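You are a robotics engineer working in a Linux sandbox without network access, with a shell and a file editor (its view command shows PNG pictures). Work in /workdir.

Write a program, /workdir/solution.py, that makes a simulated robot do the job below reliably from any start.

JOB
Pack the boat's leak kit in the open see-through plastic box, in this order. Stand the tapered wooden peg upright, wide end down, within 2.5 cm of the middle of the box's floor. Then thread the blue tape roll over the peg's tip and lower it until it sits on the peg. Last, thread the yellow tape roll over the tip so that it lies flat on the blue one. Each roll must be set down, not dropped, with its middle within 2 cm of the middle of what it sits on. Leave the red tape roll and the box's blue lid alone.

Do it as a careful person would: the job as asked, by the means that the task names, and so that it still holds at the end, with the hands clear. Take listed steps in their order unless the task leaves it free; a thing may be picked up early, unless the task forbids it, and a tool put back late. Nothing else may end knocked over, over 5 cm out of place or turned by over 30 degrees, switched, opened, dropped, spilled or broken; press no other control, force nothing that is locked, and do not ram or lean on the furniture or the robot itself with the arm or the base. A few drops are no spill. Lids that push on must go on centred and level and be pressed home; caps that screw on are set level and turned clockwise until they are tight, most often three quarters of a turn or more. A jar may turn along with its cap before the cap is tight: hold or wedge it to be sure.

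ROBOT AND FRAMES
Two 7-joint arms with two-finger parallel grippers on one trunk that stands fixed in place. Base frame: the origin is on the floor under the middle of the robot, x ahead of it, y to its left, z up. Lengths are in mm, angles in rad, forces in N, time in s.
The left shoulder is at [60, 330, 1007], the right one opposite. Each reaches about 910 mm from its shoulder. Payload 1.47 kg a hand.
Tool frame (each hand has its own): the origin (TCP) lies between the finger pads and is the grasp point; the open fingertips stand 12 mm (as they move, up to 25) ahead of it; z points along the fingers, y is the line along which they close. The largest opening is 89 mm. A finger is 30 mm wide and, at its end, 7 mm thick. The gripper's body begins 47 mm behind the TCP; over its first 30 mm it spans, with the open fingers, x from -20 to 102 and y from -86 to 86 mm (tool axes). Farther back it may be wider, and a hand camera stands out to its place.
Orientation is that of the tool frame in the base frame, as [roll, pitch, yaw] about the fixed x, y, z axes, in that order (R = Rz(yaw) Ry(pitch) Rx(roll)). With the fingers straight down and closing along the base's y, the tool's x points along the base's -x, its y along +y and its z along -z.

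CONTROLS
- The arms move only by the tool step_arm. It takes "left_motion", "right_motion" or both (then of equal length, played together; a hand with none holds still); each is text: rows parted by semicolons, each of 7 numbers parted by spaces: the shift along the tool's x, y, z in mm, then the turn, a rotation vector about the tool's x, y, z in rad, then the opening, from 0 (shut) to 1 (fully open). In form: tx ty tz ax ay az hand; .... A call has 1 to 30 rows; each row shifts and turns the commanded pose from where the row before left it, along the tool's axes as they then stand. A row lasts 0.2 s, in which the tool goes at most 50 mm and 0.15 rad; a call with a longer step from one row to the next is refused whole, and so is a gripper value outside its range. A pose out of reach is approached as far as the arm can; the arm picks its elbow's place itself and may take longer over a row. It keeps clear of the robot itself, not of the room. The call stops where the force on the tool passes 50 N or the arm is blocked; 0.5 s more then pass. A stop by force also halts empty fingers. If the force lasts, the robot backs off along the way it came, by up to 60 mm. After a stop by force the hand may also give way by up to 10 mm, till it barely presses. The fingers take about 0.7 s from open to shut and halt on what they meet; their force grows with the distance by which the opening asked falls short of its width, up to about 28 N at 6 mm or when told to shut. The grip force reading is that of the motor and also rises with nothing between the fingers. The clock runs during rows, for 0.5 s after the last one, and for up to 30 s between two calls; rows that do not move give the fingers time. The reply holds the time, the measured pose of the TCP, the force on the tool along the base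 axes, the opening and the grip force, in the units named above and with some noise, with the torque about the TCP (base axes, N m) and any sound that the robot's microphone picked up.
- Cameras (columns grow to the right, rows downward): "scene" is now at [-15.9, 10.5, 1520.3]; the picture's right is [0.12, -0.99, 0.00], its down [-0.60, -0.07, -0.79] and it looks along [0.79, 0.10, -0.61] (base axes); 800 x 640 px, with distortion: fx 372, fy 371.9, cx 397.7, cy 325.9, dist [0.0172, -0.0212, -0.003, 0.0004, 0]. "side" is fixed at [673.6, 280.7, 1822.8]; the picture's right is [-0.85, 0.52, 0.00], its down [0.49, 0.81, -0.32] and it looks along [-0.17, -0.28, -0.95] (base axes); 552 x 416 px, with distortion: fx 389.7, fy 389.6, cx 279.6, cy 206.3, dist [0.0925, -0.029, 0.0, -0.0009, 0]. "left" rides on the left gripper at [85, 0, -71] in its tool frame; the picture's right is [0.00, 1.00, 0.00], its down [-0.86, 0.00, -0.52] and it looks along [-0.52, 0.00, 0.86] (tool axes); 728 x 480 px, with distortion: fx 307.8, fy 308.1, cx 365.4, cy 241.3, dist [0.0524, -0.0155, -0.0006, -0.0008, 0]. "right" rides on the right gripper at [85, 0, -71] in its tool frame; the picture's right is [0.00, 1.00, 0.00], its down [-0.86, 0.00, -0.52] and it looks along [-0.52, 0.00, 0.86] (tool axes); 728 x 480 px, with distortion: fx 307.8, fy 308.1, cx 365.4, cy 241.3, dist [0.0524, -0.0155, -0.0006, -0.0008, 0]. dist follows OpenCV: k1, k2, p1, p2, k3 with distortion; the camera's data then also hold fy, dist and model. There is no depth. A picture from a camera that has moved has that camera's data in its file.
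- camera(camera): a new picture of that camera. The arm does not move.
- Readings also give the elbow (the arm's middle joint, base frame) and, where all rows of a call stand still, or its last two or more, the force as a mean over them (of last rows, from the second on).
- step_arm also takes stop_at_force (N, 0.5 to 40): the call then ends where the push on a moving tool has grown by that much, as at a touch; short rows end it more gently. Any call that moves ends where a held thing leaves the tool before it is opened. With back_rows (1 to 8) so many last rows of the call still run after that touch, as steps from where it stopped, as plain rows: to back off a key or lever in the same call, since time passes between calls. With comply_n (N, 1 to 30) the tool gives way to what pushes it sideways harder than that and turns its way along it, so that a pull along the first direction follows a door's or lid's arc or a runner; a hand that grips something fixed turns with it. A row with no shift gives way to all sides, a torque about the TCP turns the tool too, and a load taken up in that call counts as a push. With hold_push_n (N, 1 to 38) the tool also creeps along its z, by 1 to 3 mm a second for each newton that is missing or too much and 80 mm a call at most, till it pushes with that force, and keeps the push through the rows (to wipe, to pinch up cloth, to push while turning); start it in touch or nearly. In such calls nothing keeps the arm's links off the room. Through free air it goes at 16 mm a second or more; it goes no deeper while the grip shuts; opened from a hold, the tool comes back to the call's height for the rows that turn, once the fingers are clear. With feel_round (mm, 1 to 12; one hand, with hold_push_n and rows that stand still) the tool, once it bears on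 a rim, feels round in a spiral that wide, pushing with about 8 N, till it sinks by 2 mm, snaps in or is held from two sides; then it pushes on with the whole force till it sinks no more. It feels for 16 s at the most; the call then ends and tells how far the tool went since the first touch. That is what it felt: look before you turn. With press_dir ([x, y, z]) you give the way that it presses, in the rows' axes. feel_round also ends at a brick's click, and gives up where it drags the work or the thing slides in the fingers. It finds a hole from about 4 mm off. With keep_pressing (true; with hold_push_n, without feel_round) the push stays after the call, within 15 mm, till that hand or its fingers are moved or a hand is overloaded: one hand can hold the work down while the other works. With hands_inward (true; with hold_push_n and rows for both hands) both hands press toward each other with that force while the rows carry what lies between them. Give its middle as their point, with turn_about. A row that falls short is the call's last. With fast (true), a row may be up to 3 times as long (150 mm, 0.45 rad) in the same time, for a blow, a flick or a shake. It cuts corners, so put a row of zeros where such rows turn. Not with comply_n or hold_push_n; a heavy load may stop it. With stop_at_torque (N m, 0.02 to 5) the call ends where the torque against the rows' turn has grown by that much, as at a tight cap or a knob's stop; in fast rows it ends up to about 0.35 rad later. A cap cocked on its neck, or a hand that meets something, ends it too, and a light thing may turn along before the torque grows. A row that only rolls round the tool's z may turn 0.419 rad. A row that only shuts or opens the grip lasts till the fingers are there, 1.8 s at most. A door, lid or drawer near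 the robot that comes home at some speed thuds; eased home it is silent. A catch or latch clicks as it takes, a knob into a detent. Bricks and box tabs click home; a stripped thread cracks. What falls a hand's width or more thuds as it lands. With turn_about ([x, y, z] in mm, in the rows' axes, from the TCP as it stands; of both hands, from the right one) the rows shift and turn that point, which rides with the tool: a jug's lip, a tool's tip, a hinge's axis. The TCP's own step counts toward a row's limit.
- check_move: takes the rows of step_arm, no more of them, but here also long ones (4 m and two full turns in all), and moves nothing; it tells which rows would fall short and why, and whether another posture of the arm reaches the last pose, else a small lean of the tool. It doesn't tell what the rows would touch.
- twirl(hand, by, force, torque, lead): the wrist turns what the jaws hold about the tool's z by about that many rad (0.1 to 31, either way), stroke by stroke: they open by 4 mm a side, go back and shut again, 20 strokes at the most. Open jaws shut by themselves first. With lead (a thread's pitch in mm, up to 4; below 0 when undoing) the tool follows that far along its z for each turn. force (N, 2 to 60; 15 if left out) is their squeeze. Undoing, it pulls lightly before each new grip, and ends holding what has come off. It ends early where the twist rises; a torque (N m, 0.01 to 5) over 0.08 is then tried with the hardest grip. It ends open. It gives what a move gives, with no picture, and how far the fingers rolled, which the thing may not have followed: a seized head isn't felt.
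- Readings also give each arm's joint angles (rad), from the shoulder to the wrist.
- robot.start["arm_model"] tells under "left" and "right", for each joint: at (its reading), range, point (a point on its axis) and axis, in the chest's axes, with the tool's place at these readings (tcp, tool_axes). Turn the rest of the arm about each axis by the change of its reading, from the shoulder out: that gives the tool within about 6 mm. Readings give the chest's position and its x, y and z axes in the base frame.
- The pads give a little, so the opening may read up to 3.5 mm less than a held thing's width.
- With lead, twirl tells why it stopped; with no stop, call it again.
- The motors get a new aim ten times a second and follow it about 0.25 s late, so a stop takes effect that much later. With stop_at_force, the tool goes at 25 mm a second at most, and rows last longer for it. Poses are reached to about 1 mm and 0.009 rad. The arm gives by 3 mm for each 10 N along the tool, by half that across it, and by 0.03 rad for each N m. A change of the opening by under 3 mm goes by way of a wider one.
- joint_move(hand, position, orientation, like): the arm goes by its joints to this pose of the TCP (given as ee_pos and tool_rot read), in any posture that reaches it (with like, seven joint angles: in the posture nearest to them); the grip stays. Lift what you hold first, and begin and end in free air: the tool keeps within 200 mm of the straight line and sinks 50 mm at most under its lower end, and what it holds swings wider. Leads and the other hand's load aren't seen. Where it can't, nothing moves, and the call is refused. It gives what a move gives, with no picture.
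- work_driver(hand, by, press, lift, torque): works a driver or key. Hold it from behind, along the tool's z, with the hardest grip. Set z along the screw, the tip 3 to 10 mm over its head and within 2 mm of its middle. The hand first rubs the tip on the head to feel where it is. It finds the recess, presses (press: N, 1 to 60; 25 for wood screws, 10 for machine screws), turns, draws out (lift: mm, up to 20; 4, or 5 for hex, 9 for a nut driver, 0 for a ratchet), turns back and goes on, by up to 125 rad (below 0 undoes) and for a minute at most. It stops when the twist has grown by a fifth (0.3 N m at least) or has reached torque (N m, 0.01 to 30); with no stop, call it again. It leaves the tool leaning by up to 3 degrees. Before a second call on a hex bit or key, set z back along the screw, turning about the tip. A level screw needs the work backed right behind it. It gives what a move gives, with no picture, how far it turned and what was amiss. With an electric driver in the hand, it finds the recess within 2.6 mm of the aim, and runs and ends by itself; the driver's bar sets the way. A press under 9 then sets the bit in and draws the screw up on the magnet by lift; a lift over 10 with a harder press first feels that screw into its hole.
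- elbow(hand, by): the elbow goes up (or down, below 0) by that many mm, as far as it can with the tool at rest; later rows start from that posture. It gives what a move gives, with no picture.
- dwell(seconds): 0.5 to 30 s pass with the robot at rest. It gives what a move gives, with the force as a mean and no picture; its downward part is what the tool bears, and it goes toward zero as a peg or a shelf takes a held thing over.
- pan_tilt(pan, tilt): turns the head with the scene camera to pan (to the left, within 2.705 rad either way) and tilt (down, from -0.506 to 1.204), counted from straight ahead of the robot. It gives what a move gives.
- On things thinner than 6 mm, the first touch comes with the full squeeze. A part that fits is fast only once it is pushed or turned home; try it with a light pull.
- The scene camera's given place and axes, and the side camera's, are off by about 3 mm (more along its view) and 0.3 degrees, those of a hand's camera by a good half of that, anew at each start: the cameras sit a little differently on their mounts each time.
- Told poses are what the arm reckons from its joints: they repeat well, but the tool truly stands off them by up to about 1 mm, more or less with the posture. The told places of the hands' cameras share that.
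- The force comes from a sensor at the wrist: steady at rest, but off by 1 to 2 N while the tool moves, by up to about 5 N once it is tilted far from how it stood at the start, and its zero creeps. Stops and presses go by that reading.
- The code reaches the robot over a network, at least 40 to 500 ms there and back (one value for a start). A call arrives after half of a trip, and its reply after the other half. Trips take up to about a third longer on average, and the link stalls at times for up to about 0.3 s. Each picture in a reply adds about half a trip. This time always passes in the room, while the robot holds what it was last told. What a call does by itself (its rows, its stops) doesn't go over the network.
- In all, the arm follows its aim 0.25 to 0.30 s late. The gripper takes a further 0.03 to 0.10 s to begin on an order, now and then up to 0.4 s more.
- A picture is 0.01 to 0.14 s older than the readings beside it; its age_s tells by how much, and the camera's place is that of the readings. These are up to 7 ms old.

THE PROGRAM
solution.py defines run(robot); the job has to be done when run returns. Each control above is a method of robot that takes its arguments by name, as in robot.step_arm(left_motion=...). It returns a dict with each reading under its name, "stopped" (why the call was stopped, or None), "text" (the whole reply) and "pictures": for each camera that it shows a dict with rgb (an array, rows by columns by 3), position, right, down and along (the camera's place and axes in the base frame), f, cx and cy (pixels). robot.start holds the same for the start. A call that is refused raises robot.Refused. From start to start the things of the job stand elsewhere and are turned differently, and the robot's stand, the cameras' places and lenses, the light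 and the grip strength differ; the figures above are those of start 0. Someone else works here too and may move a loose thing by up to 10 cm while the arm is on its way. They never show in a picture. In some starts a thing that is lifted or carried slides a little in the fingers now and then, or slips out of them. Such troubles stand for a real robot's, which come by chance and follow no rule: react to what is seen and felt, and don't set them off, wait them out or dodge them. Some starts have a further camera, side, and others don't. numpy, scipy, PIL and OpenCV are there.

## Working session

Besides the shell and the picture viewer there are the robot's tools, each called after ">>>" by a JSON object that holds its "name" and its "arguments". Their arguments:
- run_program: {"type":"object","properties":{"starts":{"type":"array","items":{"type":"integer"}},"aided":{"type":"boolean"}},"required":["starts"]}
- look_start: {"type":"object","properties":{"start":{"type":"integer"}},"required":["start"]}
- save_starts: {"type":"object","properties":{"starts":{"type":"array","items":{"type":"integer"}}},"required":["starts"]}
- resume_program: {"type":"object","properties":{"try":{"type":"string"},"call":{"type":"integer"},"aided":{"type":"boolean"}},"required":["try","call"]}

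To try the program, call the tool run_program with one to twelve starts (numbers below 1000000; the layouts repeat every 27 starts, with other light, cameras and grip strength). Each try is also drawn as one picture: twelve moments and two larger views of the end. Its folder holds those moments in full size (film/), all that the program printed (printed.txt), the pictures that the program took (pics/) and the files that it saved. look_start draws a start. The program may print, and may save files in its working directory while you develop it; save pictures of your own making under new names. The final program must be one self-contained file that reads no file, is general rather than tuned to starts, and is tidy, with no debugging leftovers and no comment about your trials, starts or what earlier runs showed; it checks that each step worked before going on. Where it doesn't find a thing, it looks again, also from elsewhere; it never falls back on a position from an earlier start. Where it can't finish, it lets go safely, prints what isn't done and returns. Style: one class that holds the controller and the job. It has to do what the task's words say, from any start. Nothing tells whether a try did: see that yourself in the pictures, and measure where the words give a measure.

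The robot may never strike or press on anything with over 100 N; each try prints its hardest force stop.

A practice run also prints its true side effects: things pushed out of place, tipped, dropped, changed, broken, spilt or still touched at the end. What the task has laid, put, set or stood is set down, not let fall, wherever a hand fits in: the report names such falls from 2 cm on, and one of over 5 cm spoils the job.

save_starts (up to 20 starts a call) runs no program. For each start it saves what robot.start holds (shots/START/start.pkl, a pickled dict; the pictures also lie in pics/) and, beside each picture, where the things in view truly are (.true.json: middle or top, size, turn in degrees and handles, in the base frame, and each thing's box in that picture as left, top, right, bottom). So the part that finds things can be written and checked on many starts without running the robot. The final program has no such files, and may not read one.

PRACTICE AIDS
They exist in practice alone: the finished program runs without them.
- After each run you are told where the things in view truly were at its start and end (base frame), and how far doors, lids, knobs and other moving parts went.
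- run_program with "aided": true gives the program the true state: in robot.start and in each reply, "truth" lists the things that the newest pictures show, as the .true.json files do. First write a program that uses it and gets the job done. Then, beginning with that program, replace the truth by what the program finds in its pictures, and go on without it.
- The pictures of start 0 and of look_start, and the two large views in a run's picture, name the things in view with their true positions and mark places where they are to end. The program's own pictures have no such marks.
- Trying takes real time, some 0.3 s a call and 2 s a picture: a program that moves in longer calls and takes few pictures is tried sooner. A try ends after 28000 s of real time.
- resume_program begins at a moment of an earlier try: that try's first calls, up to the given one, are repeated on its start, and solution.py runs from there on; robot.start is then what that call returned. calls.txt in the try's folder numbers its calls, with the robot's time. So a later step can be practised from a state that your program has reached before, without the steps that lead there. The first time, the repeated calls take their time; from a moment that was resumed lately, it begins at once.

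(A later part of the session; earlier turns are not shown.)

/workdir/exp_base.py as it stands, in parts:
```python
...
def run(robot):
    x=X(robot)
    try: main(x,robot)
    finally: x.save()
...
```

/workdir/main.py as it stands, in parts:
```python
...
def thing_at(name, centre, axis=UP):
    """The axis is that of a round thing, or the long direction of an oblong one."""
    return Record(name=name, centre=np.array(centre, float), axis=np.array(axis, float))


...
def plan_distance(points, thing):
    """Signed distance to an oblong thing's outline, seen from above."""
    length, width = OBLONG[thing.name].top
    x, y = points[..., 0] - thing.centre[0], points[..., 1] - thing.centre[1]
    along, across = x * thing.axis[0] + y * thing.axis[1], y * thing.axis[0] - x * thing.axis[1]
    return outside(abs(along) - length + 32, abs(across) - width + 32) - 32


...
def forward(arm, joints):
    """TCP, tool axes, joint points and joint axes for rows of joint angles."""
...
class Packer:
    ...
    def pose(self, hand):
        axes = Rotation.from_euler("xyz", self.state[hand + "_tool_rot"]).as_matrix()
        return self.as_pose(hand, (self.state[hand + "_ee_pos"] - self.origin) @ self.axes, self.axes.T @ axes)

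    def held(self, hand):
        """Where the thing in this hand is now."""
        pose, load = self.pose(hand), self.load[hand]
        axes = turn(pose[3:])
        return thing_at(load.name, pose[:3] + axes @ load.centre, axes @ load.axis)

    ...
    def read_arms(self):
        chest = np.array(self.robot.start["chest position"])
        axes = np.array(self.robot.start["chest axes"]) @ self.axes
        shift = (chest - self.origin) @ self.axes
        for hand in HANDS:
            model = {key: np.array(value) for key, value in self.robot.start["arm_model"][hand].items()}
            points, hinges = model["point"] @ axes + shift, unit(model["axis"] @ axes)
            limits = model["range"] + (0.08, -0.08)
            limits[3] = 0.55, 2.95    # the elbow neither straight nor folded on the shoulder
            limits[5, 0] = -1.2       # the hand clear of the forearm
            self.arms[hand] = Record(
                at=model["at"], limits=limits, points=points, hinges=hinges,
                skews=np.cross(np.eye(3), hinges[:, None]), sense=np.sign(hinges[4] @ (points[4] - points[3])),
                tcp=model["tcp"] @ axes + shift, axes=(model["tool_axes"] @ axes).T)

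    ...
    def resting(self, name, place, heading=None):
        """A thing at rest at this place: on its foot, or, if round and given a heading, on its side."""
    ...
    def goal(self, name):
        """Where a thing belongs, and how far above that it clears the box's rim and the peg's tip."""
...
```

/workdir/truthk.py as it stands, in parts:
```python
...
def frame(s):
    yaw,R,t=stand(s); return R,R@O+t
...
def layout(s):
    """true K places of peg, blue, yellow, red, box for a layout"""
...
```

```bash
cd /workdir && cat main.py | sed -n 420,1000p
```

```text
            limits[5, 0] = -1.2       # the hand clear of the forearm
            self.arms[hand] = Record(
                at=model["at"], limits=limits, points=points, hinges=hinges,
                skews=np.cross(np.eye(3), hinges[:, None]), sense=np.sign(hinges[4] @ (points[4] - points[3])),
                tcp=model["tcp"] @ axes + shift, axes=(model["tool_axes"] @ axes).T)

    # ------------------------------------------------------------ seeing

    def as_view(self, picture):
        axes = np.array([picture["right"], picture["down"], picture["along"]]) @ self.axes
        return Record(rgb=picture["rgb"], position=(picture["position"] - self.origin) @ self.axes, axes=axes.T,
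                      focal=np.array([picture["f"], picture.get("fy", picture["f"])]),
                      middle=np.array([picture["cx"], picture["cy"]]),
                      dist=np.array(picture.get("dist", np.zeros(5)), float))

    def match_kitchen(self, pictures):
        """Fit the unit's edges to the pictures; take on its frame if they are there."""
        points = np.concatenate([np.linspace(a, b, 8) for a, b, _ in EDGES]) + UP * COUNTER_HEIGHT
        light = np.repeat(EDGES[:, 2], 8, 0)
        views = [self.as_view(picture) for picture in pictures]

        def contrast(stands, reach):
            axes = Rotation.from_euler("z", stands[:, 2:]).as_matrix()
            at, toward = (points - np.insert(stands[:, None, :2], 2, 0, -1)) @ axes, light @ axes
            total = 0
            for view in views:
                image = cv2.GaussianBlur(view.rgb[..., 2].astype(np.float32), (0, 0), reach / 1.5)
                pixels = project(view, at)
                across = reach * unit(project(view, at + toward) - pixels + 1e-9)
                bright, dark = sample(image, pixels + across), sample(image, pixels - across)
                shown = ((pixels > 0) & (pixels < image.shape[::-1])).all(-1)
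                total += (shown * np.clip((bright - dark) / np.percentile(image, 90), -0.2, 0.6)).mean(1)
            return total / len(views)

        stands = grid(np.arange(-850, -300, 30), np.arange(-200, 1200, 35), np.radians(np.arange(-72, 73, 4)))
        stands = stands[np.argsort(-contrast(stands, 12))[:8]]
        around = grid(*[(-1, 0, 1)] * 3) * (1, 1, 0.002)
        for step, reach in ((12, 8), (8, 6), (4, 4), (2, 3), (1, 3), (0.5, 3)):
            for _ in range(4):
                stands = np.unique((stands[:, None] + around * step).reshape(-1, 3).round(4), axis=0)
                scores = contrast(stands, reach)
                stands = stands[np.argsort(-scores)[:8]]
        if scores.max() < 0.12:
            return False
        self.axes = Rotation.from_euler("z", -stands[0, 2]).as_matrix()
        self.origin = UP * COUNTER_HEIGHT - self.axes[:, :2] @ stands[0, :2]
        return True

    def find_kitchen(self):
        if self.match_kitchen([self.robot.start["pictures"][camera] for camera in ("scene",) + HANDS]):
            return
        for pan in (0.0, 0.7, -0.7):
            self.state = self.robot.pan_tilt(pan=pan, tilt=0.85)
            if self.match_kitchen([self.robot.camera(camera=camera)["pictures"][camera]
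                                   for camera in ("scene",) + HANDS]):
                return
        raise RuntimeError("the counter is not in sight")

    def look(self, camera):
        return self.read_picture(camera, self.robot.camera(camera=camera)["pictures"][camera])

    def read_picture(self, camera, picture):
        """A view with each thing's votes; pixels where it could be hidden or mistaken abstain."""
        view = self.as_view(picture)
        view.close = camera in HANDS
        rows, columns = view.rgb.shape[:2]
        hidden = np.zeros((rows, columns), np.uint8)
        for ball in np.concatenate([self.own_balls(hand) for hand in HANDS]):
            offset = ball[:3] - view.position
            if offset @ view.axes[:, 2] > ball[3] + 25:
                ring = ball[:3] + [level(a) * ball[3] * 1.15 for a in np.arange(12) * np.pi / 6] @ lean(unit(offset)).T
                cv2.fillConvexPoly(hidden, project(view, ring).round().astype(np.int32), 1)
        ground = on_plane(view, grid(np.arange(0.5, rows, 2), np.arange(0.5, columns, 2))[:, ::-1], 0.0)
        beyond = (ground[:, :2].min(1) < 2).reshape(rows // 2, columns // 2).astype(np.uint8)
        beyond, hidden = cv2.resize(beyond, (columns, rows)) > 0, hidden > 0
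        colours = colour_votes(view.rgb)
        view.votes, view.sums = {}, {}
        for name, votes in colours.items():
            covers = [other for other in (*ROUND, *(() if view.close else ("box",))) if other != name]
            covered = np.maximum.reduce([colours[other] for other in covers]) > 0
            votes = np.where(covered, np.maximum(votes, -0.15), votes)
            votes = np.where(hidden, 0 if name == "box" else np.maximum(votes, 0), votes)
            if name in ("box", "peg"):
                votes = np.where(beyond, np.minimum(votes, 0), votes)
            votes[[0, -1]] = 0
            view.votes[name], view.sums[name] = votes, np.cumsum(votes, 1, dtype=float)
        return view

    def floor_at(self, point):
        box = self.things.get("box")
        return BOX_FLOOR if box and plan_distance(point, box) < 0 else 0.0

    def resting(self, name, place, heading=None):
        """A thing at rest at this place: on its foot, or, if round and given a heading, on its side."""
        place = np.array([place[0], place[1], 0.0])
        if name in OBLONG:
            return thing_at(name, place + UP * OBLONG[name].half, level(heading))
        shape = ROUND[name]
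        place[2] = self.floor_at(place)
        if heading is None:
            return thing_at(name, place + UP * shape.half)
        slope = 0.0 if shape.hole else TAPER
        return thing_at(name, place + UP * np.cos(slope) * (shape.foot + shape.top) / 2,
                        level(heading) * np.cos(slope) - UP * np.sin(slope))

    def in_plain_sight(self, view, thing):
        """Whether it is over the counter with no furniture before it, which rules out reflections."""
        line = np.linspace(view.position, thing.centre + UP * 9, 60)
        return (thing.centre[:2].min() > 0
                and all(block_distance(line, block).min() > -14 for block in FIXTURES))

    def detect(self, view, name):
        """The best fit of a thing to the patches of its colour, or None."""
        _, _, stats, middles = cv2.connectedComponentsWithStats((view.votes[name] > 0.3).astype(np.uint8))
        best = None
        for patch in 1 + np.argsort(-stats[1:, cv2.CC_STAT_AREA])[:25]:
            def attempt(heading, **freedom):
                guess = self.resting(name, (0, 0), heading)
                guess = self.resting(name, on_plane(view, middles[patch], guess.centre[2])[0], heading)
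                if not (self.in_plain_sight(view, guess) and 0.15 < size / max(overlap(view, guess)[1], 40) < 3):
                    return []
                found = fit(view, guess, spin=heading is not None, **freedom)
                found.match *= min(1.0, found.area / size)
                return [found] if self.in_plain_sight(view, found) else []

            size = stats[patch, cv2.CC_STAT_AREA]
            if name in OBLONG:
                fits = [found for k in range(3) for found in attempt(np.pi / 2 + k * np.pi / 3)]
            else:
                fits = attempt(None)
                if not fits or fits[0].match < 0.8:
                    odd = [found for k in range(3 if ROUND[name].hole else 6) for found in attempt(k * np.pi / 3)]
                    for found in odd:
                        found.match -= 0.08
                    fits += odd
            for found in fits:
                if found.match > (best.match if best else 0.2):
                    best = found
        return best

    def notice(self, view, names=(*OBLONG, *ROUND)):
        """Bring the places of the loose things up to date; gives the names of those that were seen."""
        busy = self.packed + [load.name for load in self.load.values() if load]
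        seen = []
        for name in names:
            found = None if name in busy else self.detect(view, name)
            if found is None:
                continue
            known = self.things.get(name)
            agrees = known and np.linalg.norm(found.centre - known.centre) < 18
            if known is None or (found.match > 0.55 and (view.close or not agrees)):
                self.things[name] = found
            elif not agrees:
                continue
            seen.append(name)
        return seen

    def survey(self, wanted):
        """Look over the counter with the head, and from elsewhere for what that doesn't show."""
        def missing():
            return [name for name in wanted if name not in self.things]

        for hand in HANDS:
            self.park(hand)
        toward = self.origin + self.axes @ (120, 380, 0) - self.robot.start["pictures"]["scene"]["position"]
        self.state = self.robot.pan_tilt(pan=float(np.arctan2(toward[1], toward[0])),
                                         tilt=float(np.arctan2(-toward[2], np.hypot(*toward[:2]))))
        self.notice(self.look("scene"))
        if missing() and "side" in self.robot.start["pictures"]:
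            self.notice(self.look("side"))
        for x, y, heading in ((40, 130, -0.3), (20, 330, 0.0), (120, 580, -0.4), (60, 850, 0.0)):
            for hand in HANDS if y > 400 else HANDS[::-1]:
                if not missing():
                    return
                try:
                    self.travel(hand, np.array([x, y, 150, heading, BEST_TILT, 0.0]))
                except RuntimeError:
                    continue
                self.notice(self.look(hand))
                self.park(hand)
                break
        if missing():
            raise LookupError("not found: " + ", ".join(missing()))

    def see_load(self, hand, view):
        """Measure how the held thing sits in the fingers now."""
        name = self.load[hand].name
        found = fit(view, self.held(hand), rise=True, tip=True, trust=0.03 if name == "peg" else 0.002)
        if found.match > 0.4:
            self.hold(hand, found)
        elif name != "peg":
            raise RuntimeError(f"the {name} roll can't be made out in the fingers")

    def see_stack(self, view):
        """Measure where the packed things stand, by the topmost; tells whether that was seen."""
        top = self.things[self.packed[-1]]
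        places = [top.centre, np.append(self.things["box"].centre[:2], top.centre[2])]
        found = max((fit(view, thing_at(top.name, place)) for place in places), key=lambda thing: thing.match)
        if found.match < 0.45:
            return False
        for name in self.packed:
            self.things[name].centre[:2] = found.centre[:2]
        return True

    # ------------------------------------------------------------ planning

    def gaps(self, hand, poses, links, opening, skip=(), load=None):
        """The least distance from hand, load and arm to anything else, at each pose."""
        fingers, rest = hand_balls(opening)
        tool = np.concatenate([fingers, rest] + ([thing_balls(load)] if load else []))
        balls = np.concatenate([carried(tool, poses), links], -2).astype(np.float32)
        points, radii = balls[..., :3], balls[..., 3]
        gap = block_distance(points, COUNTER) - radii
        gap[..., :len(fingers)] *= 10     # fingertips may work close above the counter
        for block in FIXTURES:
            gap = np.minimum(gap, block_distance(points, block) - radii)
        for name, thing in self.things.items():
            if name not in skip:
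                gap = np.minimum(gap, thing_distance(points, thing) - radii)
        other = self.own_balls(HANDS[hand == "left"])
        mast = np.array([(-60, 0, height) - self.origin for height in range(800, 1600, 100)]) @ self.axes
        other = np.r_[other[other[:, 3] > 20], other[:24:6] + (0, 0, 0, 25), np.insert(mast, 3, 70, 1)]
        bulky = balls[..., (radii.reshape(-1, radii.shape[-1])[0] > 20) | (np.arange(radii.shape[-1]) % 12 == 0), :]
        apart = np.linalg.norm(bulky[..., None, :3] - other[:, :3].astype(np.float32), axis=-1)
        return np.minimum(gap.min(-1), (apart - other[:, 3] - bulky[..., 3:]).min((-1, -2)) - 20)

    def route_costs(self, hand, corners, count=16):
        poses = spread(corners, count)
        links, strain = follow(self.arms[hand], self.joints(hand), poses)
        load = self.load[hand]
        gap = self.gaps(hand, poses, links, max(self.state[hand + "_opening"], self.opening[hand]), load=load)
        stride = np.linalg.norm(np.diff(poses, axis=1, prepend=corners[:, :1]) * (1, 1, 1, 120, 120, 120), axis=-1)
        rate = 1 + 3 * tightness(gap) + strain
        if load:    # a load stays over the counter and no higher than it has to be
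            rate += np.clip(55 - poses[..., 0], 0, 80) / 10 + poses[..., 2] / 100
        least = np.minimum(LEAST_GAP, np.cumsum(stride, 1) / 2 - 6)
        worst = np.maximum(least - gap, 0).max(1)
        return (rate * stride).sum(1) / 300 + np.where(worst > 0, NO_WAY + 20 * worst, 0) + strain.max(1)

    def route(self, hand, goal):
        """Corners of a clear way to the goal, by a random search that starts from detours up and back."""
        start = self.pose(hand)
        straight = np.linspace(start, goal, 5)
        if self.route_costs(hand, straight[None])[0] < 1.5:
            return [goal]
        routes = [straight]
        for lane, height in grid((400, 55, -40, -150), (0, 70, 140, 220)):
            for early in (0.0, 0.25):
                corners = start + np.array([0, early, 0.5, 1 - early, 1])[:, None] * (goal - start)
                corners[1:4, 0] = np.minimum(corners[1:4, 0], lane)
                corners[1:4, 2] = np.maximum(corners[1:4, 2], height)
                routes.append(corners)
        routes = np.array(routes)
        costs = self.route_costs(hand, routes)
        for round_, scatter in enumerate((40, 25, 12, 90, 60, 40, 25, 12)):
            if round_ == 3 and costs.min() < NO_WAY:
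                break
            tried = np.repeat(routes[np.argsort(costs)[:3]], 12, 0)
            tried[:, 1:4] += (self.random.normal(size=(36, 3, 6)) * (self.random.random((36, 3, 6)) < 0.5)
                              * scatter * np.array([1, 1, 1, 0.008, 0.004 * (self.load[hand] is None), 0]))
            routes, costs = np.r_[routes, tried], np.r_[costs, self.route_costs(hand, tried)]
        routes = routes[np.argsort(costs)[:6]]
        costs = self.route_costs(hand, routes, 50)
        if costs.min() >= NO_WAY:
            raise RuntimeError(f"the {hand} arm has no clear way")
        return routes[costs.argmin(), 1:]

    def holds(self, hand, thing, rise, hover, load=None):
        """For each of TILTS, the cost and pose of the best hold on a thing at that place.

        The hand has to be free to go up by rise and back by hover. With a load, only its tilt counts.
< truncated lines 272-300 >
... - np.arctan2(*(thing.centre - self.arms[hand].points[0])[1::-1]))
            costs[usable] = (tightness(gap) + NO_WAY * (gap < LEAST_GAP) + strain[:, 14:].max(1)
                             + 0.3 * askew ** 2 + 30 * ends[:, 5] ** 2)
        costs += np.minimum(((tilts[:, None] - BEST_TILT) / 0.45) ** 2, 3)
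        return costs.min(1), poses[np.arange(len(tilts)), costs.argmin(1)]

    def goal(self, name):
        """Where a thing belongs, and how far above that it clears the box's rim and the peg's tip."""
        if name == "peg":
            goal = self.resting(name, self.things["box"].centre)
        elif name == "blue":
            goal = thing_at(name, self.things["peg"].centre + UP * (SEAT + ROLL.half - PEG.half))
        else:
            goal = thing_at(name, self.things["blue"].centre + UP * 2 * ROLL.half)
        return goal, BOX_FLOOR + 2 * PEG.half + 16 + ROUND[name].half - goal.centre[2]

    def stopovers(self, name, headings):
        """Free places on the counter where a thing can be put down for a better hold."""
        others = [thing for thing in self.things.values() if thing.name != name]
        spots = grid((60, 85), np.arange(260, 660, 20), (10,))
        spots = np.r_[spots, grid((150, 200), (520, 560, 600), (10,))]
        room = np.minimum.reduce([thing_distance(spots, thing) for thing in others]
                                 + [plan_distance(spots, self.things["box"])]
                                 + [block_distance(spots + UP * 45, block) for block in FIXTURES])
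        chosen = []
        for k in np.argsort(-room):
            if room[k] > 42 and all(np.linalg.norm(spots[k] - spot) > 65 for spot in chosen):
                chosen.append(spots[k])
        return [self.resting(name, spot, heading) for spot in chosen[:5] for heading in headings]

    def plan(self, name):
        """The hand, its grasp and the stopover (None to go straight to the box) for a thing's next move."""
        def options(thing, rise=LIFT, hover=HOVER):
            costs, poses = zip(*(self.holds(hand, thing, rise, hover) for hand in HANDS))
            return np.array(costs), np.array(poses)

        def via(stopover, onward):
            costs = options(stopover)[0]
            return stopover, costs + min((costs + later).min() for _, later in onward) + 4

        thing = self.things[name]
        costs, grasps = options(thing)
        ways = [(None, options(*self.goal(name), 0)[0])]
        if (costs + ways[0][1]).min() > 5:
            ways += [via(stopover, ways) for stopover in self.stopovers(name, [None])]
        if thing.axis[2] < 0.5 and min((costs + later).min() for _, later in ways) >= NO_WAY:
            ways += [via(stopover, ways) for stopover in self.stopovers(name, (np.pi / 2, np.pi, -np.pi / 2))]
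        stopover, later = min(ways, key=lambda way: (costs + way[1]).min())
        side, tilt = np.unravel_index((costs + later).argmin(), costs.shape)
        if (costs + later).min() >= NO_WAY:
            raise RuntimeError(f"no hand has room to take the {name} to the box")
        return Record(hand=HANDS[side], grasp=grasps[side, tilt], later=later[side], stopover=stopover)

    # ------------------------------------------------------------ moving

    def play(self, hand, poses, **options):
        """Send the poses as rows; gives why the robot stopped, or None."""
        for first in range(0, len(poses), 30):
            chain = np.r_[[self.pose(hand)], poses[first:first + 30]]
            axes = turn(chain[:, 3:])
            shifts = np.einsum("nij,ni->nj", axes[:-1], np.diff(chain[:, :3], axis=0))
            turns = Rotation.from_matrix(axes[:-1].transpose(0, 2, 1) @ axes[1:]).as_rotvec()
            rows = np.c_[shifts, turns, np.full(len(shifts), self.opening[hand] / 89)]
            text = "; ".join(" ".join(f"{value:.4f}" for value in row) for row in rows)
            try:
                self.state = self.robot.step_arm(**{hand + "_motion": text}, **options)
            except self.robot.Refused as refusal:
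                raise RuntimeError(f"a move was refused: {refusal}") from refusal
            self.check_load(hand)
            if self.state["stopped"]:
                return self.state["stopped"]
        return None

    def check_load(self, hand):
        load = self.load[hand]
        if load and self.state["stopped"]:
            self.state = dict(self.robot.dwell(seconds=0.5), stopped=self.state["stopped"])
        if load and self.state[hand + "_opening"] < 1.4 * ROUND[load.name].top:
            self.load[hand] = None
            raise RuntimeError(f"the {load.name} slipped out of the fingers")

    def move(self, hand, corners, pace=30.0):
        """Go through the corners in free air, slowing at each."""
        poses, here = [], self.pose(hand)
        for corner in corners:
            leg = corner - here
            rows = max(np.linalg.norm(leg[:3]) / pace, abs(leg[3:]).sum() / 0.11)
            shares = np.ones(int(np.ceil(rows)) + 1)
            shares[[0, -1]] = 0.5
            poses += list(here + leg * (np.cumsum(shares) / shares.sum())[:, None])
            here = corner
        stopped = self.play(hand, poses)
        if stopped or np.linalg.norm(self.pose(hand)[:3] - here[:3]) > 8:
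            raise RuntimeError(f"the {hand} arm did not get there ({stopped})")

    def travel(self, hand, goal):
        self.move(hand, self.route(hand, goal), 28.0 if self.load[hand] else 40.0)

    def feel(self, hand, goal, pace, force=TOUCH):
        """Go straight toward a pose; tells whether a touch ended the move."""
        here = self.pose(hand)
        rows = max(np.linalg.norm(goal[:3] - here[:3]) / pace, abs(goal[3:] - here[3:]).sum() / 0.05, 1)
        return bool(self.play(hand, np.linspace(here, goal, int(np.ceil(rows)) + 1)[1:], stop_at_force=force))

    def set_fingers(self, hand, opening):
        self.opening[hand] = opening
        self.play(hand, [self.pose(hand)] * 3)

    def choose_parks(self):
        """Resting poses, camera forward, clear of the room and of the head's view of the counter."""
        head = (self.robot.start["pictures"]["scene"]["position"] - self.origin) @ self.axes
        lines = np.linspace(head, grid((0, 250), np.arange(0, 701, 100), (0,)), 25).reshape(-1, 3)
        for hand, outward in zip(HANDS, (1, -1)):
            arm = self.arms[hand]
            headings = outward * np.radians(np.arange(-20, 111, 10))
            poses = np.array([[*arm.points[0] + 320 * level(h) + 130 * UP, h, 0, 0] for h in headings])
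            paths = spread(np.stack([np.broadcast_to(self.pose(hand), poses.shape), poses], 1), 40)
            links, strain = follow(arm, self.joints(hand), paths)
            balls = np.concatenate([carried(hand_balls(89)[1], poses), links[:, -1]], 1)
            view = (np.linalg.norm(balls[:, :, None, :3] - lines, axis=-1) - balls[..., 3:]).min((1, 2))
            room = self.gaps(hand, poses, links[:, -1], 89)
            costs = 5 * tightness(room - 35) + np.maximum(15 - view, 0) / 10 + strain[:, -1] + outward * headings
            self.parks[hand] = poses[costs.argmin()]

    def park(self, hand):
        if abs(self.pose(hand) - self.parks[hand]) @ (1, 1, 1, 100, 100, 100) > 20:
            self.travel(hand, self.parks[hand])

    # ------------------------------------------------------------ the job

    def reach_for(self, name):
        """Bring a hand to hover before a thing, following it if it has moved; gives the plan."""
        plan = self.plan(name)
        for _ in range(6):
            hand, before = plan.hand, self.things[name]
            self.park(HANDS[hand == "left"])
            self.opening[hand] = ROUND[name].opening
            self.travel(hand, shifted(plan.grasp, -HOVER * turn(plan.grasp[3:])[:, 2]))
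            if name not in self.notice(self.look(hand)):
                del self.things[name]
                raise RuntimeError(f"the {name} is no longer where it was")
            thing = self.things[name]
            costs, grasps = self.holds(hand, thing, LIFT, HOVER)
            costs += plan.later + abs(grasps[:, 3:] - plan.grasp[3:]).sum(1)
            if costs.min() >= NO_WAY or np.linalg.norm(thing.centre - before.centre) > 25:
                plan = self.plan(name)
                continue
            plan.grasp = grasps[costs.argmin()]
            hover = shifted(plan.grasp, -HOVER * turn(plan.grasp[3:])[:, 2])
            if abs(hover - self.pose(hand)) @ (1, 1, 1, 100, 100, 100) < 15:
                return plan
        raise RuntimeError(f"the {name} does not stay put")

    def pick(self, hand, name, grasp):
        shape, back = ROUND[name], -turn(grasp[3:])[:, 2]
        if self.feel(hand, shifted(grasp, 50 * back), 5.0, 6.0) or self.feel(hand, grasp, 4.0, 6.0):
            self.move(hand, [shifted(grasp, HOVER * back)], 15.0)
            raise RuntimeError(f"the fingers met something on the way to the {name}")
        thing = fit(self.look(hand), self.things[name], trust=0.005)
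        if thing.match < 0.4 or np.linalg.norm(thing.centre - self.things[name].centre) > 6:
            self.move(hand, [shifted(grasp, HOVER * back)], 15.0)
            raise RuntimeError(f"the {name} is not between the fingers")
        self.set_fingers(hand, 0.0)
        if abs(self.state[hand + "_opening"] - shape.width) > 9:
            self.set_fingers(hand, shape.opening)
            self.move(hand, [shifted(grasp, HOVER * back)], 15.0)
            raise RuntimeError(f"the fingers missed the {name}")
        self.hold(hand, thing)
        del self.things[name]
        self.move(hand, [shifted(grasp, UP * LIFT)], 10.0)

    def placing(self, hand, place, rise):
        costs, poses = self.holds(hand, place, rise, 0, self.load[hand])
        if costs[0] >= NO_WAY:
            raise RuntimeError(f"the hand has no room to set the {place.name} down")
        return poses[0]

    def aimed(self, hand, place, pose):
        """The pose nearest to this one that has the load, as it sits now, at that place."""
        load, axes = self.load[hand], turn(pose[3:])
        axes = Rotation.align_vectors(place.axis, axes @ load.axis)[0].as_matrix() @ axes
        return self.as_pose(hand, place.centre - axes @ load.centre, axes)

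    def lower(self, hand, pose):
        """Lower the load till it bears; gives how far above the pose that was."""
        if not self.feel(hand, shifted(pose, UP * 7), 2.5):
            if not self.feel(hand, shifted(pose, -UP * 12), 0.8):
                raise RuntimeError(f"nothing took the {self.load[hand].name} over")
        return self.pose(hand)[2] - pose[2]

    def let_go(self, hand, rise):
        thing = self.things[self.load[hand].name] = self.held(hand)
        self.load[hand] = None
        self.set_fingers(hand, ROUND[thing.name].opening)
        self.move(hand, [shifted(self.pose(hand), UP * rise)], 12.0)

    def put_aside(self, hand, place):
        self.see_load(hand, self.look(hand))
        pose = self.placing(hand, place, LIFT)
        self.travel(hand, shifted(pose, UP * (LIFT + 8)))
        self.see_load(hand, self.look(hand))
        pose = self.aimed(hand, place, pose)
        self.move(hand, [shifted(pose, UP * LIFT)], 10.0)
        self.lower(hand, pose)
        self.let_go(hand, 4.0)
        self.move(hand, [shifted(pose, -HOVER * turn(pose[3:])[:, 2])], 15.0)

    def line_up(self, hand, name):
        """Bring the load over its place in the box; gives the pose that sets it down and the way to it."""
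        self.notice(self.look("scene"), ["box"])
        for _ in range(4):
            place, rise = self.goal(name)
            pose = self.placing(hand, place, rise)
            aside = -level(pose[3]) * np.clip(62 - 110 * (BEST_TILT - pose[4]), 0, 75) if self.packed else np.zeros(3)
            self.travel(hand, shifted(pose, aside + UP * (rise + 5)))
            view = self.look(hand)
            self.see_load(hand, view)
            if "box" not in self.notice(view, ["box"]):
                raise RuntimeError("the box is no longer where it was")
            if self.packed and not self.see_stack(view):
                raise RuntimeError(f"the {self.packed[-1]} is no longer where it was")
            if np.linalg.norm(self.goal(name)[0].centre - place.centre) < 20:
                break
        place, rise = self.goal(name)
        pose = self.placing(hand, place, rise)
        self.travel(hand, shifted(pose, UP * rise))
        for _ in range(4):
            view = self.look(hand)
            self.see_load(hand, view)
            box = fit(view, self.things["box"], trust=0.002)
            if box.match < 0.2 or np.linalg.norm(box.centre - self.things["box"].centre) > 8:
                raise RuntimeError("the box has moved")
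            pose = self.aimed(hand, place, pose)
            if abs(pose - self.pose(hand)) @ (1, 1, 0, 0, 20, 20) < 3:
                break
            self.move(hand, [shifted(pose, UP * rise)], 10.0)
        return pose, rise

    def put_in_box(self, hand, name):
        pose, rise = self.line_up(hand, name)
        self.feel(hand, shifted(pose, UP * (rise - 6)), 3.0)
        high = self.lower(hand, pose)
        if high > (25 if name == "peg" else 14):
            self.move(hand, [shifted(self.pose(hand), UP * (rise - high))], 10.0)
            raise RuntimeError(f"the {name} caught {high:.0f} mm above its place")
        self.let_go(hand, rise - high)
        self.inspect(name, self.look(hand))

    def inspect(self, name, view):
        """Count a thing as packed if this view shows it in its place."""
        self.notice(view, ["box"])
        place = self.goal(name)[0]
        found = fit(view, place) if name == "peg" else fit(view, place, rise=True, tip=True, trust=0.003)
        offset = found.centre - place.centre
        if found.match < 0.6 or np.hypot(*offset[:2]) > 15 or abs(offset[2]) > 10 or found.axis[2] < 0.97:
            del self.things[name]
            raise RuntimeError(f"the {name} is not seen in its place")
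        self.things[name] = found
        self.packed.append(name)

    def take_step(self):
        name = ORDER[len(self.packed)]
        if name not in self.things or "box" not in self.things:
            self.survey(["box", name])
        plan = self.reach_for(name)
        self.pick(plan.hand, name, plan.grasp)
        if plan.stopover:
            self.put_aside(plan.hand, plan.stopover)
            self.park(plan.hand)
        else:
            self.put_in_box(plan.hand, name)

    def empty_hands(self):
        """Put down on the counter whatever a hand still holds."""
        for hand in HANDS:
            for place in self.stopovers(self.load[hand].name, [None]) if self.load[hand] else []:
                if self.holds(hand, place, LIFT, HOVER, self.load[hand])[0][0] < NO_WAY:
                    self.put_aside(hand, place)
                    self.park(hand)
                    break

    def run(self):
```

```bash
cd /workdir && sed -n 685,725p main.py; echo ...; sed -n 996,1030p main.py; cat truthk.py; cat t_percep.py; cat exp_base.py; cat mont.py
```

```text
        return routes[costs.argmin(), 1:]

    def holds(self, hand, thing, rise, hover, load=None):
        """For each of TILTS, the cost and pose of the best hold on a thing at that place.

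        The hand has to be free to go up by rise and back by hover. With a load, only its tilt counts.
        """
        shape = ROUND[thing.name]
        tilts = np.array([np.arctan2(load.axis[0], -load.axis[2])]) if load else TILTS
        in_hand = turn(np.outer(tilts, (0, 1, 0)))
        if load:
            in_hand = lean(in_hand[0] @ load.axis).T @ in_hand
        spins = np.arctan2(thing.axis[1], thing.axis[0]) + np.radians(np.arange(0, 360, 10))
        spins = Rotation.from_euler("z", spins[:, None]).as_matrix()
        senses = (1, -1) if shape.hole and thing.axis[2] < 0.5 else (1,)
        axes = np.concatenate([lean(sense * thing.axis) @ spins for sense in senses]) @ in_hand[:, None]
        if load:
            places = thing.centre - axes @ load.centre
        else:
            tip = fingertip(shape.width)
            places = thing.centre + thing.axis * shape.grip - axes[..., 2] * (tip - 14)
            lowest = places[..., 2] + axes[..., 2, 2] * tip - abs(axes[..., 2, :2]) @ (15, shape.opening / 2 + 7)
            places[..., 2] += np.maximum(self.floor_at(thing.centre) + 2.5 - lowest, 0)
        poses = self.as_pose(hand, places, axes)
        usable = (axes[..., 2, 2] < -0.15) & (abs(axes[..., 2, 1]) < 0.3)
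        costs = np.full(usable.shape, 2 * NO_WAY)
        if usable.any():
            ends = poses[usable]
            above, behind = shifted(ends, UP * rise), shifted(ends, -hover * axes[usable][..., 2])
            there = spread(np.stack([np.broadcast_to(self.pose(hand), ends.shape), behind, behind], 1), 12)[:, :14]
            near = spread(np.stack([behind, behind, ends, above], 1), 3)[:, 2:]
            links, strain = follow(self.arms[hand], self.joints(hand), np.concatenate([there, near], 1))
            skip = [thing.name] + (self.packed if hover == 0 else [])
            gap = self.gaps(hand, near, links[:, 14:], shape.opening, skip).min(1)
            askew = abs(ends[:, 3] - np.arctan2(*(thing.centre - self.arms[hand].points[0])[1::-1]))
            costs[usable] = (tightness(gap) + NO_WAY * (gap < LEAST_GAP) + strain[:, 14:].max(1)
                             + 0.3 * askew ** 2 + 30 * ends[:, 5] ** 2)
        costs += np.minimum(((tilts[:, None] - BEST_TILT) / 0.45) ** 2, 3)
        return costs.min(1), poses[np.arange(len(tilts)), costs.argmin(1)]

    def goal(self, name):
...
                    self.put_aside(hand, place)
                    self.park(hand)
                    break

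    def run(self):
        try:
            self.find_kitchen()
            self.read_arms()
            self.choose_parks()
            self.survey(["box", *ORDER])
            for _ in range(16):
                try:
                    self.empty_hands()
                    self.take_step()
                except RuntimeError as trouble:
                    print("Trying again:", trouble)
                if len(self.packed) == len(ORDER):
                    break
            self.empty_hands()
            for hand in HANDS:
                self.park(hand)
        except (RuntimeError, LookupError) as trouble:
            print("Stopping:", trouble)
        for name in ORDER[len(self.packed):]:
            print("Not done:", STEPS[name])


def run(robot):
    Packer(robot).run()
import json,glob,pickle,numpy as np
def things(s):
    T={}
    for f in glob.glob(f'shots/{s}/pics/*.true.json'):
        for t in json.load(open(f))['things']: T[(t['name'],tuple(t.get('centre',t.get('top'))))]=t
    return list(T.values())
def stand(s):
    """(yaw, t): base = Rz(yaw) @ layout0 + t"""
    s%=27
    if s==8: yaw=np.radians(-45);a=(736,-115);b=(475,-566)
    elif s==21: yaw=np.radians(45);a=(630,300);b=(516,234)
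    else:
        yaw=0;a=(630,300)
        T=things(s)+(things(s+27) if s<13 else [])
        k=[t for t in T if t['name']=='lower basket key']
        if k:a=(736,-115);b=k[0]['centre'][:2]
        else:b=[t for t in T if t['name'].startswith('insul') and t['yaw']==-90][0]['centre'][:2]

    R=np.array([[np.cos(yaw),-np.sin(yaw),0],[np.sin(yaw),np.cos(yaw),0],[0,0,1]])
    return yaw,R,np.r_[b,0]-R@np.r_[a,0]
O=np.array([565.,-298,910])
def frame(s):
    yaw,R,t=stand(s); return R,R@O+t
def toK(pic,s):
    R,o=frame(s); p=dict(pic); p['position']=(pic['position']-o)@R
    for k in('right','down','along'):p[k]=pic[k]@R
    return p
def layout(s):
    """true K places of peg, blue, yellow, red, box for a layout"""
    s%=27; R,o=frame(s); out={}
    T=json.load(open(f'shots/{s}/pics/000_scene.true.json'))['things']
    rolls=[t for t in T if t['name'].startswith('insul')]
    k=lambda c:(np.array(c)-o)@R
    out['peg']=k(T[0]['centre']); b=[t for t in T if t['name']=='blue box'][0]
    out['box']=np.r_[k(b['top'])[:2],np.radians(b['yaw'])-stand(s)[0]]
    out['blue']=k(rolls[0]['centre']);out['yellow']=k(rolls[1]['centre']);out['red']=np.array([65,598,9.]);out['lid']=np.array([135,778,5.])
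    return out
import pickle,time,sys,numpy as np,main as M
from truthk import *
np.set_printoptions(precision=1,suppress=True)
for s in map(int,sys.argv[1:]) if len(sys.argv)>1 else range(40):
    d=pickle.load(open(f'shots/{s}/start.pkl','rb'));p=M.Packer(M.Record(start=d));t=time.time()
    ok=p.match_kitchen([d['pictures'][c] for c in('scene','left','right')]);R,o=frame(s);t=time.time()-t
    k=np.array([130,320,0]);err=(p.origin+p.axes@k-o)@R-k
    p.read_arms();l=layout(s);out=''
    for c in('scene','side'):
        v=p.read_picture(c,d['pictures'][c]);p.things={};p.notice(v)
        out+=' | '+' '.join(f"{n[:3]} {np.linalg.norm(p.things[n].centre[:2]-l[n][:2]):.0f}/{p.things[n].match:.2f}{'!' if n in M.ROUND and p.things[n].axis[2]<.9 else ''}" if n in p.things else n[:3]+' -' for n in('box','lid','peg','blue','yellow','red'))
    print(s,ok,err[:2],f'{np.degrees(np.arcsin((R.T@p.axes)[1,0])):.2f} {t:.0f}s'+out)
class X:
    def __init__(s,robot):
        s.r=robot; s.last=robot.start; s.log=[('start',robot.start)]
    def note(s,name,rep):
        s.log.append((name,rep))
        if 'left_ee_pos' in rep: s.last=rep
        return rep
    def pose(s,h): return np.array(s.last[h+'_ee_pos']),Rot.from_euler('xyz',s.last[h+'_tool_rot']).as_matrix()
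    def rows(s,h,p,R,op,step=40,turn=.14,n=None):
        p0,R0=s.pose(h); w=rvec(R0.T@R); p=np.array(p,float)
        n=n or int(max(1,np.ceil(np.linalg.norm(p-p0)/step),np.ceil(np.linalg.norm(w)/turn)))
        return ';'.join(' '.join(f'{v:.5f}' for v in [*((R0@rot(w*i/n)).T@(p-p0)/n),*(w/n),op]) for i in range(n))
    def go(s,h,p,R,op=1,step=40,turn=.14,**kw):
        rep=s.note('go',s.r.step_arm(**{h+'_motion':s.rows(h,p,R,op,step,turn)},**kw))
        rep['goal']=(h,np.array(p,float),R)
        pp,RR=s.pose(h)
        print(h,'t',rep['t'],'err',np.round(pp-p,1),np.round(rvec(RR@R.T),3),rep['stopped'],rep[h+'_joint angles'],rep[h+'_ft_force'],rep[h+'_opening'],rep[h+'_grip_force'],list(rep['pictures']))
        return rep
    def cam(s,c): return s.note('cam',s.r.camera(camera=c))
    def save(s): pickle.dump(s.log,open('log.pkl','wb'))
def run(robot):
    x=X(robot)
    try: main(x,robot)
    finally: x.save()
D=np.pi/180
import cv2,numpy as np,sys
def mont(files,out,cols,scale=1.0,labels=None):
    ims=[]
    for i,f in enumerate(files):
        im=cv2.imread(f) if isinstance(f,str) else f.copy()
        im=cv2.resize(im,None,fx=scale,fy=scale,interpolation=cv2.INTER_AREA if scale<1 else cv2.INTER_CUBIC)
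        if labels: cv2.putText(im,str(labels[i]),(5,20),0,0.6,(0,255,255),2)
        ims.append(im)
    H=max(i.shape[0] for i in ims);W=max(i.shape[1] for i in ims)
    rows=(len(ims)+cols-1)//cols
    M=np.zeros((H*rows,W*cols,3),np.uint8)
    for k,im in enumerate(ims):
        r,c=divmod(k,cols);M[r*H:r*H+im.shape[0],c*W:c*W+im.shape[1]]=im
    cv2.imwrite(out,M)
if __name__=='__main__':
    for j in range(3):
        ss=list(range(j*9,j*9+9))
        mont([f'shots/{s}/pics/000_side.png' for s in ss],f'viz/side{j}.png',3,1.0,ss)
        mont([f'shots/{s}/pics/000_scene.png' for s in ss],f'viz/scene{j}.png',3,0.75,ss)
```

View /workdir/start0/pics/000_scene.png

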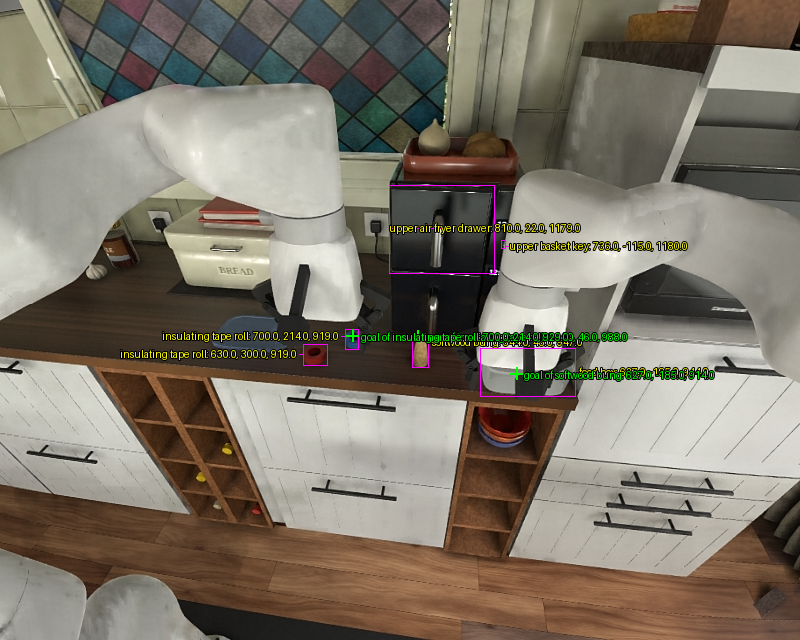

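```bash
cd /workdir && cat > fake.py <<'EOF'
import pickle,time,sys,copy,numpy as np,main as M
from scipy.spatial.transform import Rotation as Rot
from truthk import *
np.set_printoptions(precision=2,suppress=True,linewidth=200)
class Fake:
    class Refused(Exception):pass
    def __init__(s,seed,world=None):
        s.start=pickle.load(open(f'shots/{seed}/start.pkl','rb'));s.st={k:copy.copy(v) for k,v in s.start.items() if k!='pictures'};s.seed=seed;s.t=0;s.calls=0;s.pics=0
    def reply(s): s.calls+=1;s.st['stopped']=None;return dict(s.st)
    def pan_tilt(s,**k):return s.reply()
    def dwell(s,**k):return s.reply()
    def step_arm(s,stop_at_force=None,**k):
        (key,text),=k.items();h=key.split('_')[0];p=s.p;arm=p.arms[h]
        rows=np.array([[float(v) for v in r.split()] for r in text.split(';')])
        assert len(rows)<=30 and np.linalg.norm(rows[:,:3],axis=1).max()<=50 and np.linalg.norm(rows[:,3:6],axis=1).max()<=.15,rows
        pos=np.array(s.st[h+'_ee_pos']);R=Rot.from_euler('xyz',s.st[h+'_tool_rot']).as_matrix();q=np.array(s.st[h+'_joint angles'])[None];stop=None
        for r in rows:
            s.t+=max(.2,np.linalg.norm(r[:3])/25 if stop_at_force else 0)
            pos=pos+R@r[:3];R=R@Rot.from_rotvec(r[3:6]).as_matrix()
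            pk=(pos-p.origin)@p.axes;Rk=p.axes.T@R
            for _ in range(4):
                tcp,ax,pts,hg=M.forward(arm,q)
                J=np.concatenate([np.cross(hg,tcp[:,None]-pts),300*hg],-1)[0]
                e=np.r_[pk-tcp[0],300*Rot.from_matrix(Rk@ax[0].T).as_rotvec()]
                q=np.clip(q+J@np.linalg.solve(J.T@J+30*np.eye(6),e*(.5 if _<2 else 1)),*np.array(s.start['arm_model'][h]['range']).T)
            if np.linalg.norm(e)>3:print('   SHORT',e)
            if s.held.get(h):
                l=s.held[h];w=s.world[l.name];w.centre=pk+Rk@l.centre;w.axis=Rk@l.axis
                if stop_at_force:
                    z=p.goal(l.name)[0].centre[2] if M.plan_distance(w.centre,s.world['box'])<0 else p.resting(l.name,w.centre,None if abs(w.axis[2])>.5 else 0).centre[2]
                    if w.centre[2]<z:stop='touch';break
        s.t+=.5
        op=rows[-1,6]*89
        if op<1:
            if not s.held.get(h):
                for n in M.ORDER:
                    w=s.world[n]
                    if np.linalg.norm(w.centre-pk)<35: s.held[h]=M.thing_at(n,(w.centre-pk)@Rk,w.axis@Rk);s.log.append(f'{h[0].upper()} pick {n} h{np.degrees(p.pose(h)[3]):.0f} t{np.degrees(p.pose(h)[4]):.0f}');break
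            if s.held.get(h):op=M.ROUND[s.held[h].name].width
        elif s.held.get(h):
            s.log.append(f'put {s.world[s.held[h].name].centre.round()} h{np.degrees(p.pose(h)[3]):.0f} t{np.degrees(p.pose(h)[4]):.0f};');s.held[h]=None
        s.st.update({h+'_ee_pos':list(pos),h+'_tool_rot':list(Rot.from_matrix(R).as_euler('xyz')),h+'_joint angles':list(q[0]),h+'_opening':op})
        return dict(s.reply(),stopped=stop)
def seen(w):
    t=M.thing_at(w.name,w.centre,w.axis);t.match=.9;t.area=1000;return t
class P(M.Packer):
    def find_kitchen(s): s.axes,s.origin=frame(s.robot.seed)
    def look(s,c): s.robot.pics+=1;return M.Record(close=c in M.HANDS,world=s.robot.world)
    def detect(s,view,name): return seen(s.robot.world[name])
M.fit=lambda view,guess,**k:seen(view.world[guess.name])
def trial(seed,change=None):
    r=Fake(seed);p=P(r);r.p=p;l=layout(seed);r.held={};r.log=[]
    r.world={n:p.resting(n,l[n]) for n in M.ROUND}
    r.world['box']=p.resting('box',l['box'],l['box'][2]);r.world['lid']=p.resting('lid',l['lid'],np.pi/2)
    if change:change(r.world,p)
    t=time.process_time();p.run()
    print(seed,'OK' if len(p.packed)==3 else 'FAIL',f'cpu {time.process_time()-t:.0f} sim {r.t:.0f} calls {r.calls} pics {r.pics}',' '.join(r.log),flush=True)
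    return p
if __name__=='__main__':
    for s in map(int,sys.argv[1:]) if len(sys.argv)>1 else range(27): trial(s)
EOF
python -c "
from truthk import *
np.set_printoptions(precision=2,suppress=True,linewidth=200)
for s in range(27):
    l=layout(s);print(s,*[f'{n} {l[n][:2].round()}' for n in ('peg','blue','yellow')],l['box'])
"; OMP_NUM_THREADS=1 python fake.py 0
```

```text
0 peg [ 79. 344.] blue [135. 512.] yellow [242. 527.] [ 62.   113.     1.62]
1 peg [ 76. 253.] blue [ 42. 479.] yellow [187. 559.] [ 80.   108.    -1.57]
2 peg [ 49. 240.] blue [ 33. 454.] yellow [164. 550.] [ 80.   108.    -1.57]
3 peg [ 77. 345.] blue [163. 600.] yellow [149. 497.] [ 71.   173.    -1.41]
4 peg [ 61. 263.] blue [ 37. 450.] yellow [283. 605.] [ 80.   108.    -1.57]
5 peg [136. 390.] blue [ 54. 484.] yellow [242. 572.] [ 79.   209.    -1.55]
6 peg [107. 386.] blue [ 21. 477.] yellow [294. 622.] [ 80.   108.    -1.57]
7 peg [ 71. 338.] blue [ 72. 428.] yellow [108. 507.] [ 65.   108.     1.78]
8 peg [ 32. 324.] blue [213. 540.] yellow [ 71. 524.] [ 69.88 179.46  -1.34]
9 peg [ 18. 465.] blue [ 25. 378.] yellow [175. 556.] [ 80.   108.    -1.57]
10 peg [133. 265.] blue [183. 602.] yellow [281. 592.] [78.   63.    3.12]
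11 peg [140. 268.] blue [ 80. 468.] yellow [237. 539.] [ 80.   108.    -1.57]
12 peg [ 56. 259.] blue [176. 615.] yellow [287. 529.] [ 80.   108.    -1.57]
13 peg [ 37. 259.] blue [116. 397.] yellow [191. 481.] [ 80.   108.    -1.57]
14 peg [123. 263.] blue [157. 622.] yellow [ 89. 372.] [ 80.   108.    -1.57]
15 peg [204. 517.] blue [105. 295.] yellow [226. 616.] [ 80.   108.    -1.57]
16 peg [ 41. 332.] blue [162. 510.] yellow [ 32. 495.] [ 80.   108.    -1.57]
17 peg [ 98. 346.] blue [ 96. 279.] yellow [252. 577.] [ 80.   108.    -1.57]
18 peg [174.  86.] blue [108. 361.] yellow [161. 520.] [ 57.   148.    -1.62]
19 peg [ 92. 338.] blue [ 33. 410.] yellow [ 72. 521.] [ 77.   147.    -1.33]
20 peg [122. 437.] blue [ 33. 464.] yellow [216. 483.] [ 80.   108.    -1.57]
21 peg [228. 473.] blue [ 73. 334.] yellow [182. 545.] [ 79.85 107.98  -1.57]
22 peg [ 62. 261.] blue [ 85. 403.] yellow [139. 597.] [ 80.   108.    -1.57]
23 peg [ 39. 381.] blue [226. 536.] yellow [ 84. 520.] [ 75.  146.    1.4]
24 peg [ 19. 421.] blue [ 95. 427.] yellow [287. 626.] [ 69.   176.    -1.69]
25 peg [ 44. 487.] blue [ 37. 403.] yellow [218. 514.] [ 49.   132.     1.61]
26 peg [ 73. 241.] blue [ 41. 384.] yellow [227. 564.] [ 80.   108.    -1.57]
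0 OK cpu 20 sim 121 calls 59 pics 23 R pick peg h-10 t40 put [ 62. 113.  41.] h0 t40; R pick blue h30 t40 put [ 62. 113.  41.] h-0 t40; L pick yellow h-10 t45 put [ 60. 440.   9.] h-20 t45; R pick yellow h38 t35 put [ 62. 113.  59.] h10 t35;
```

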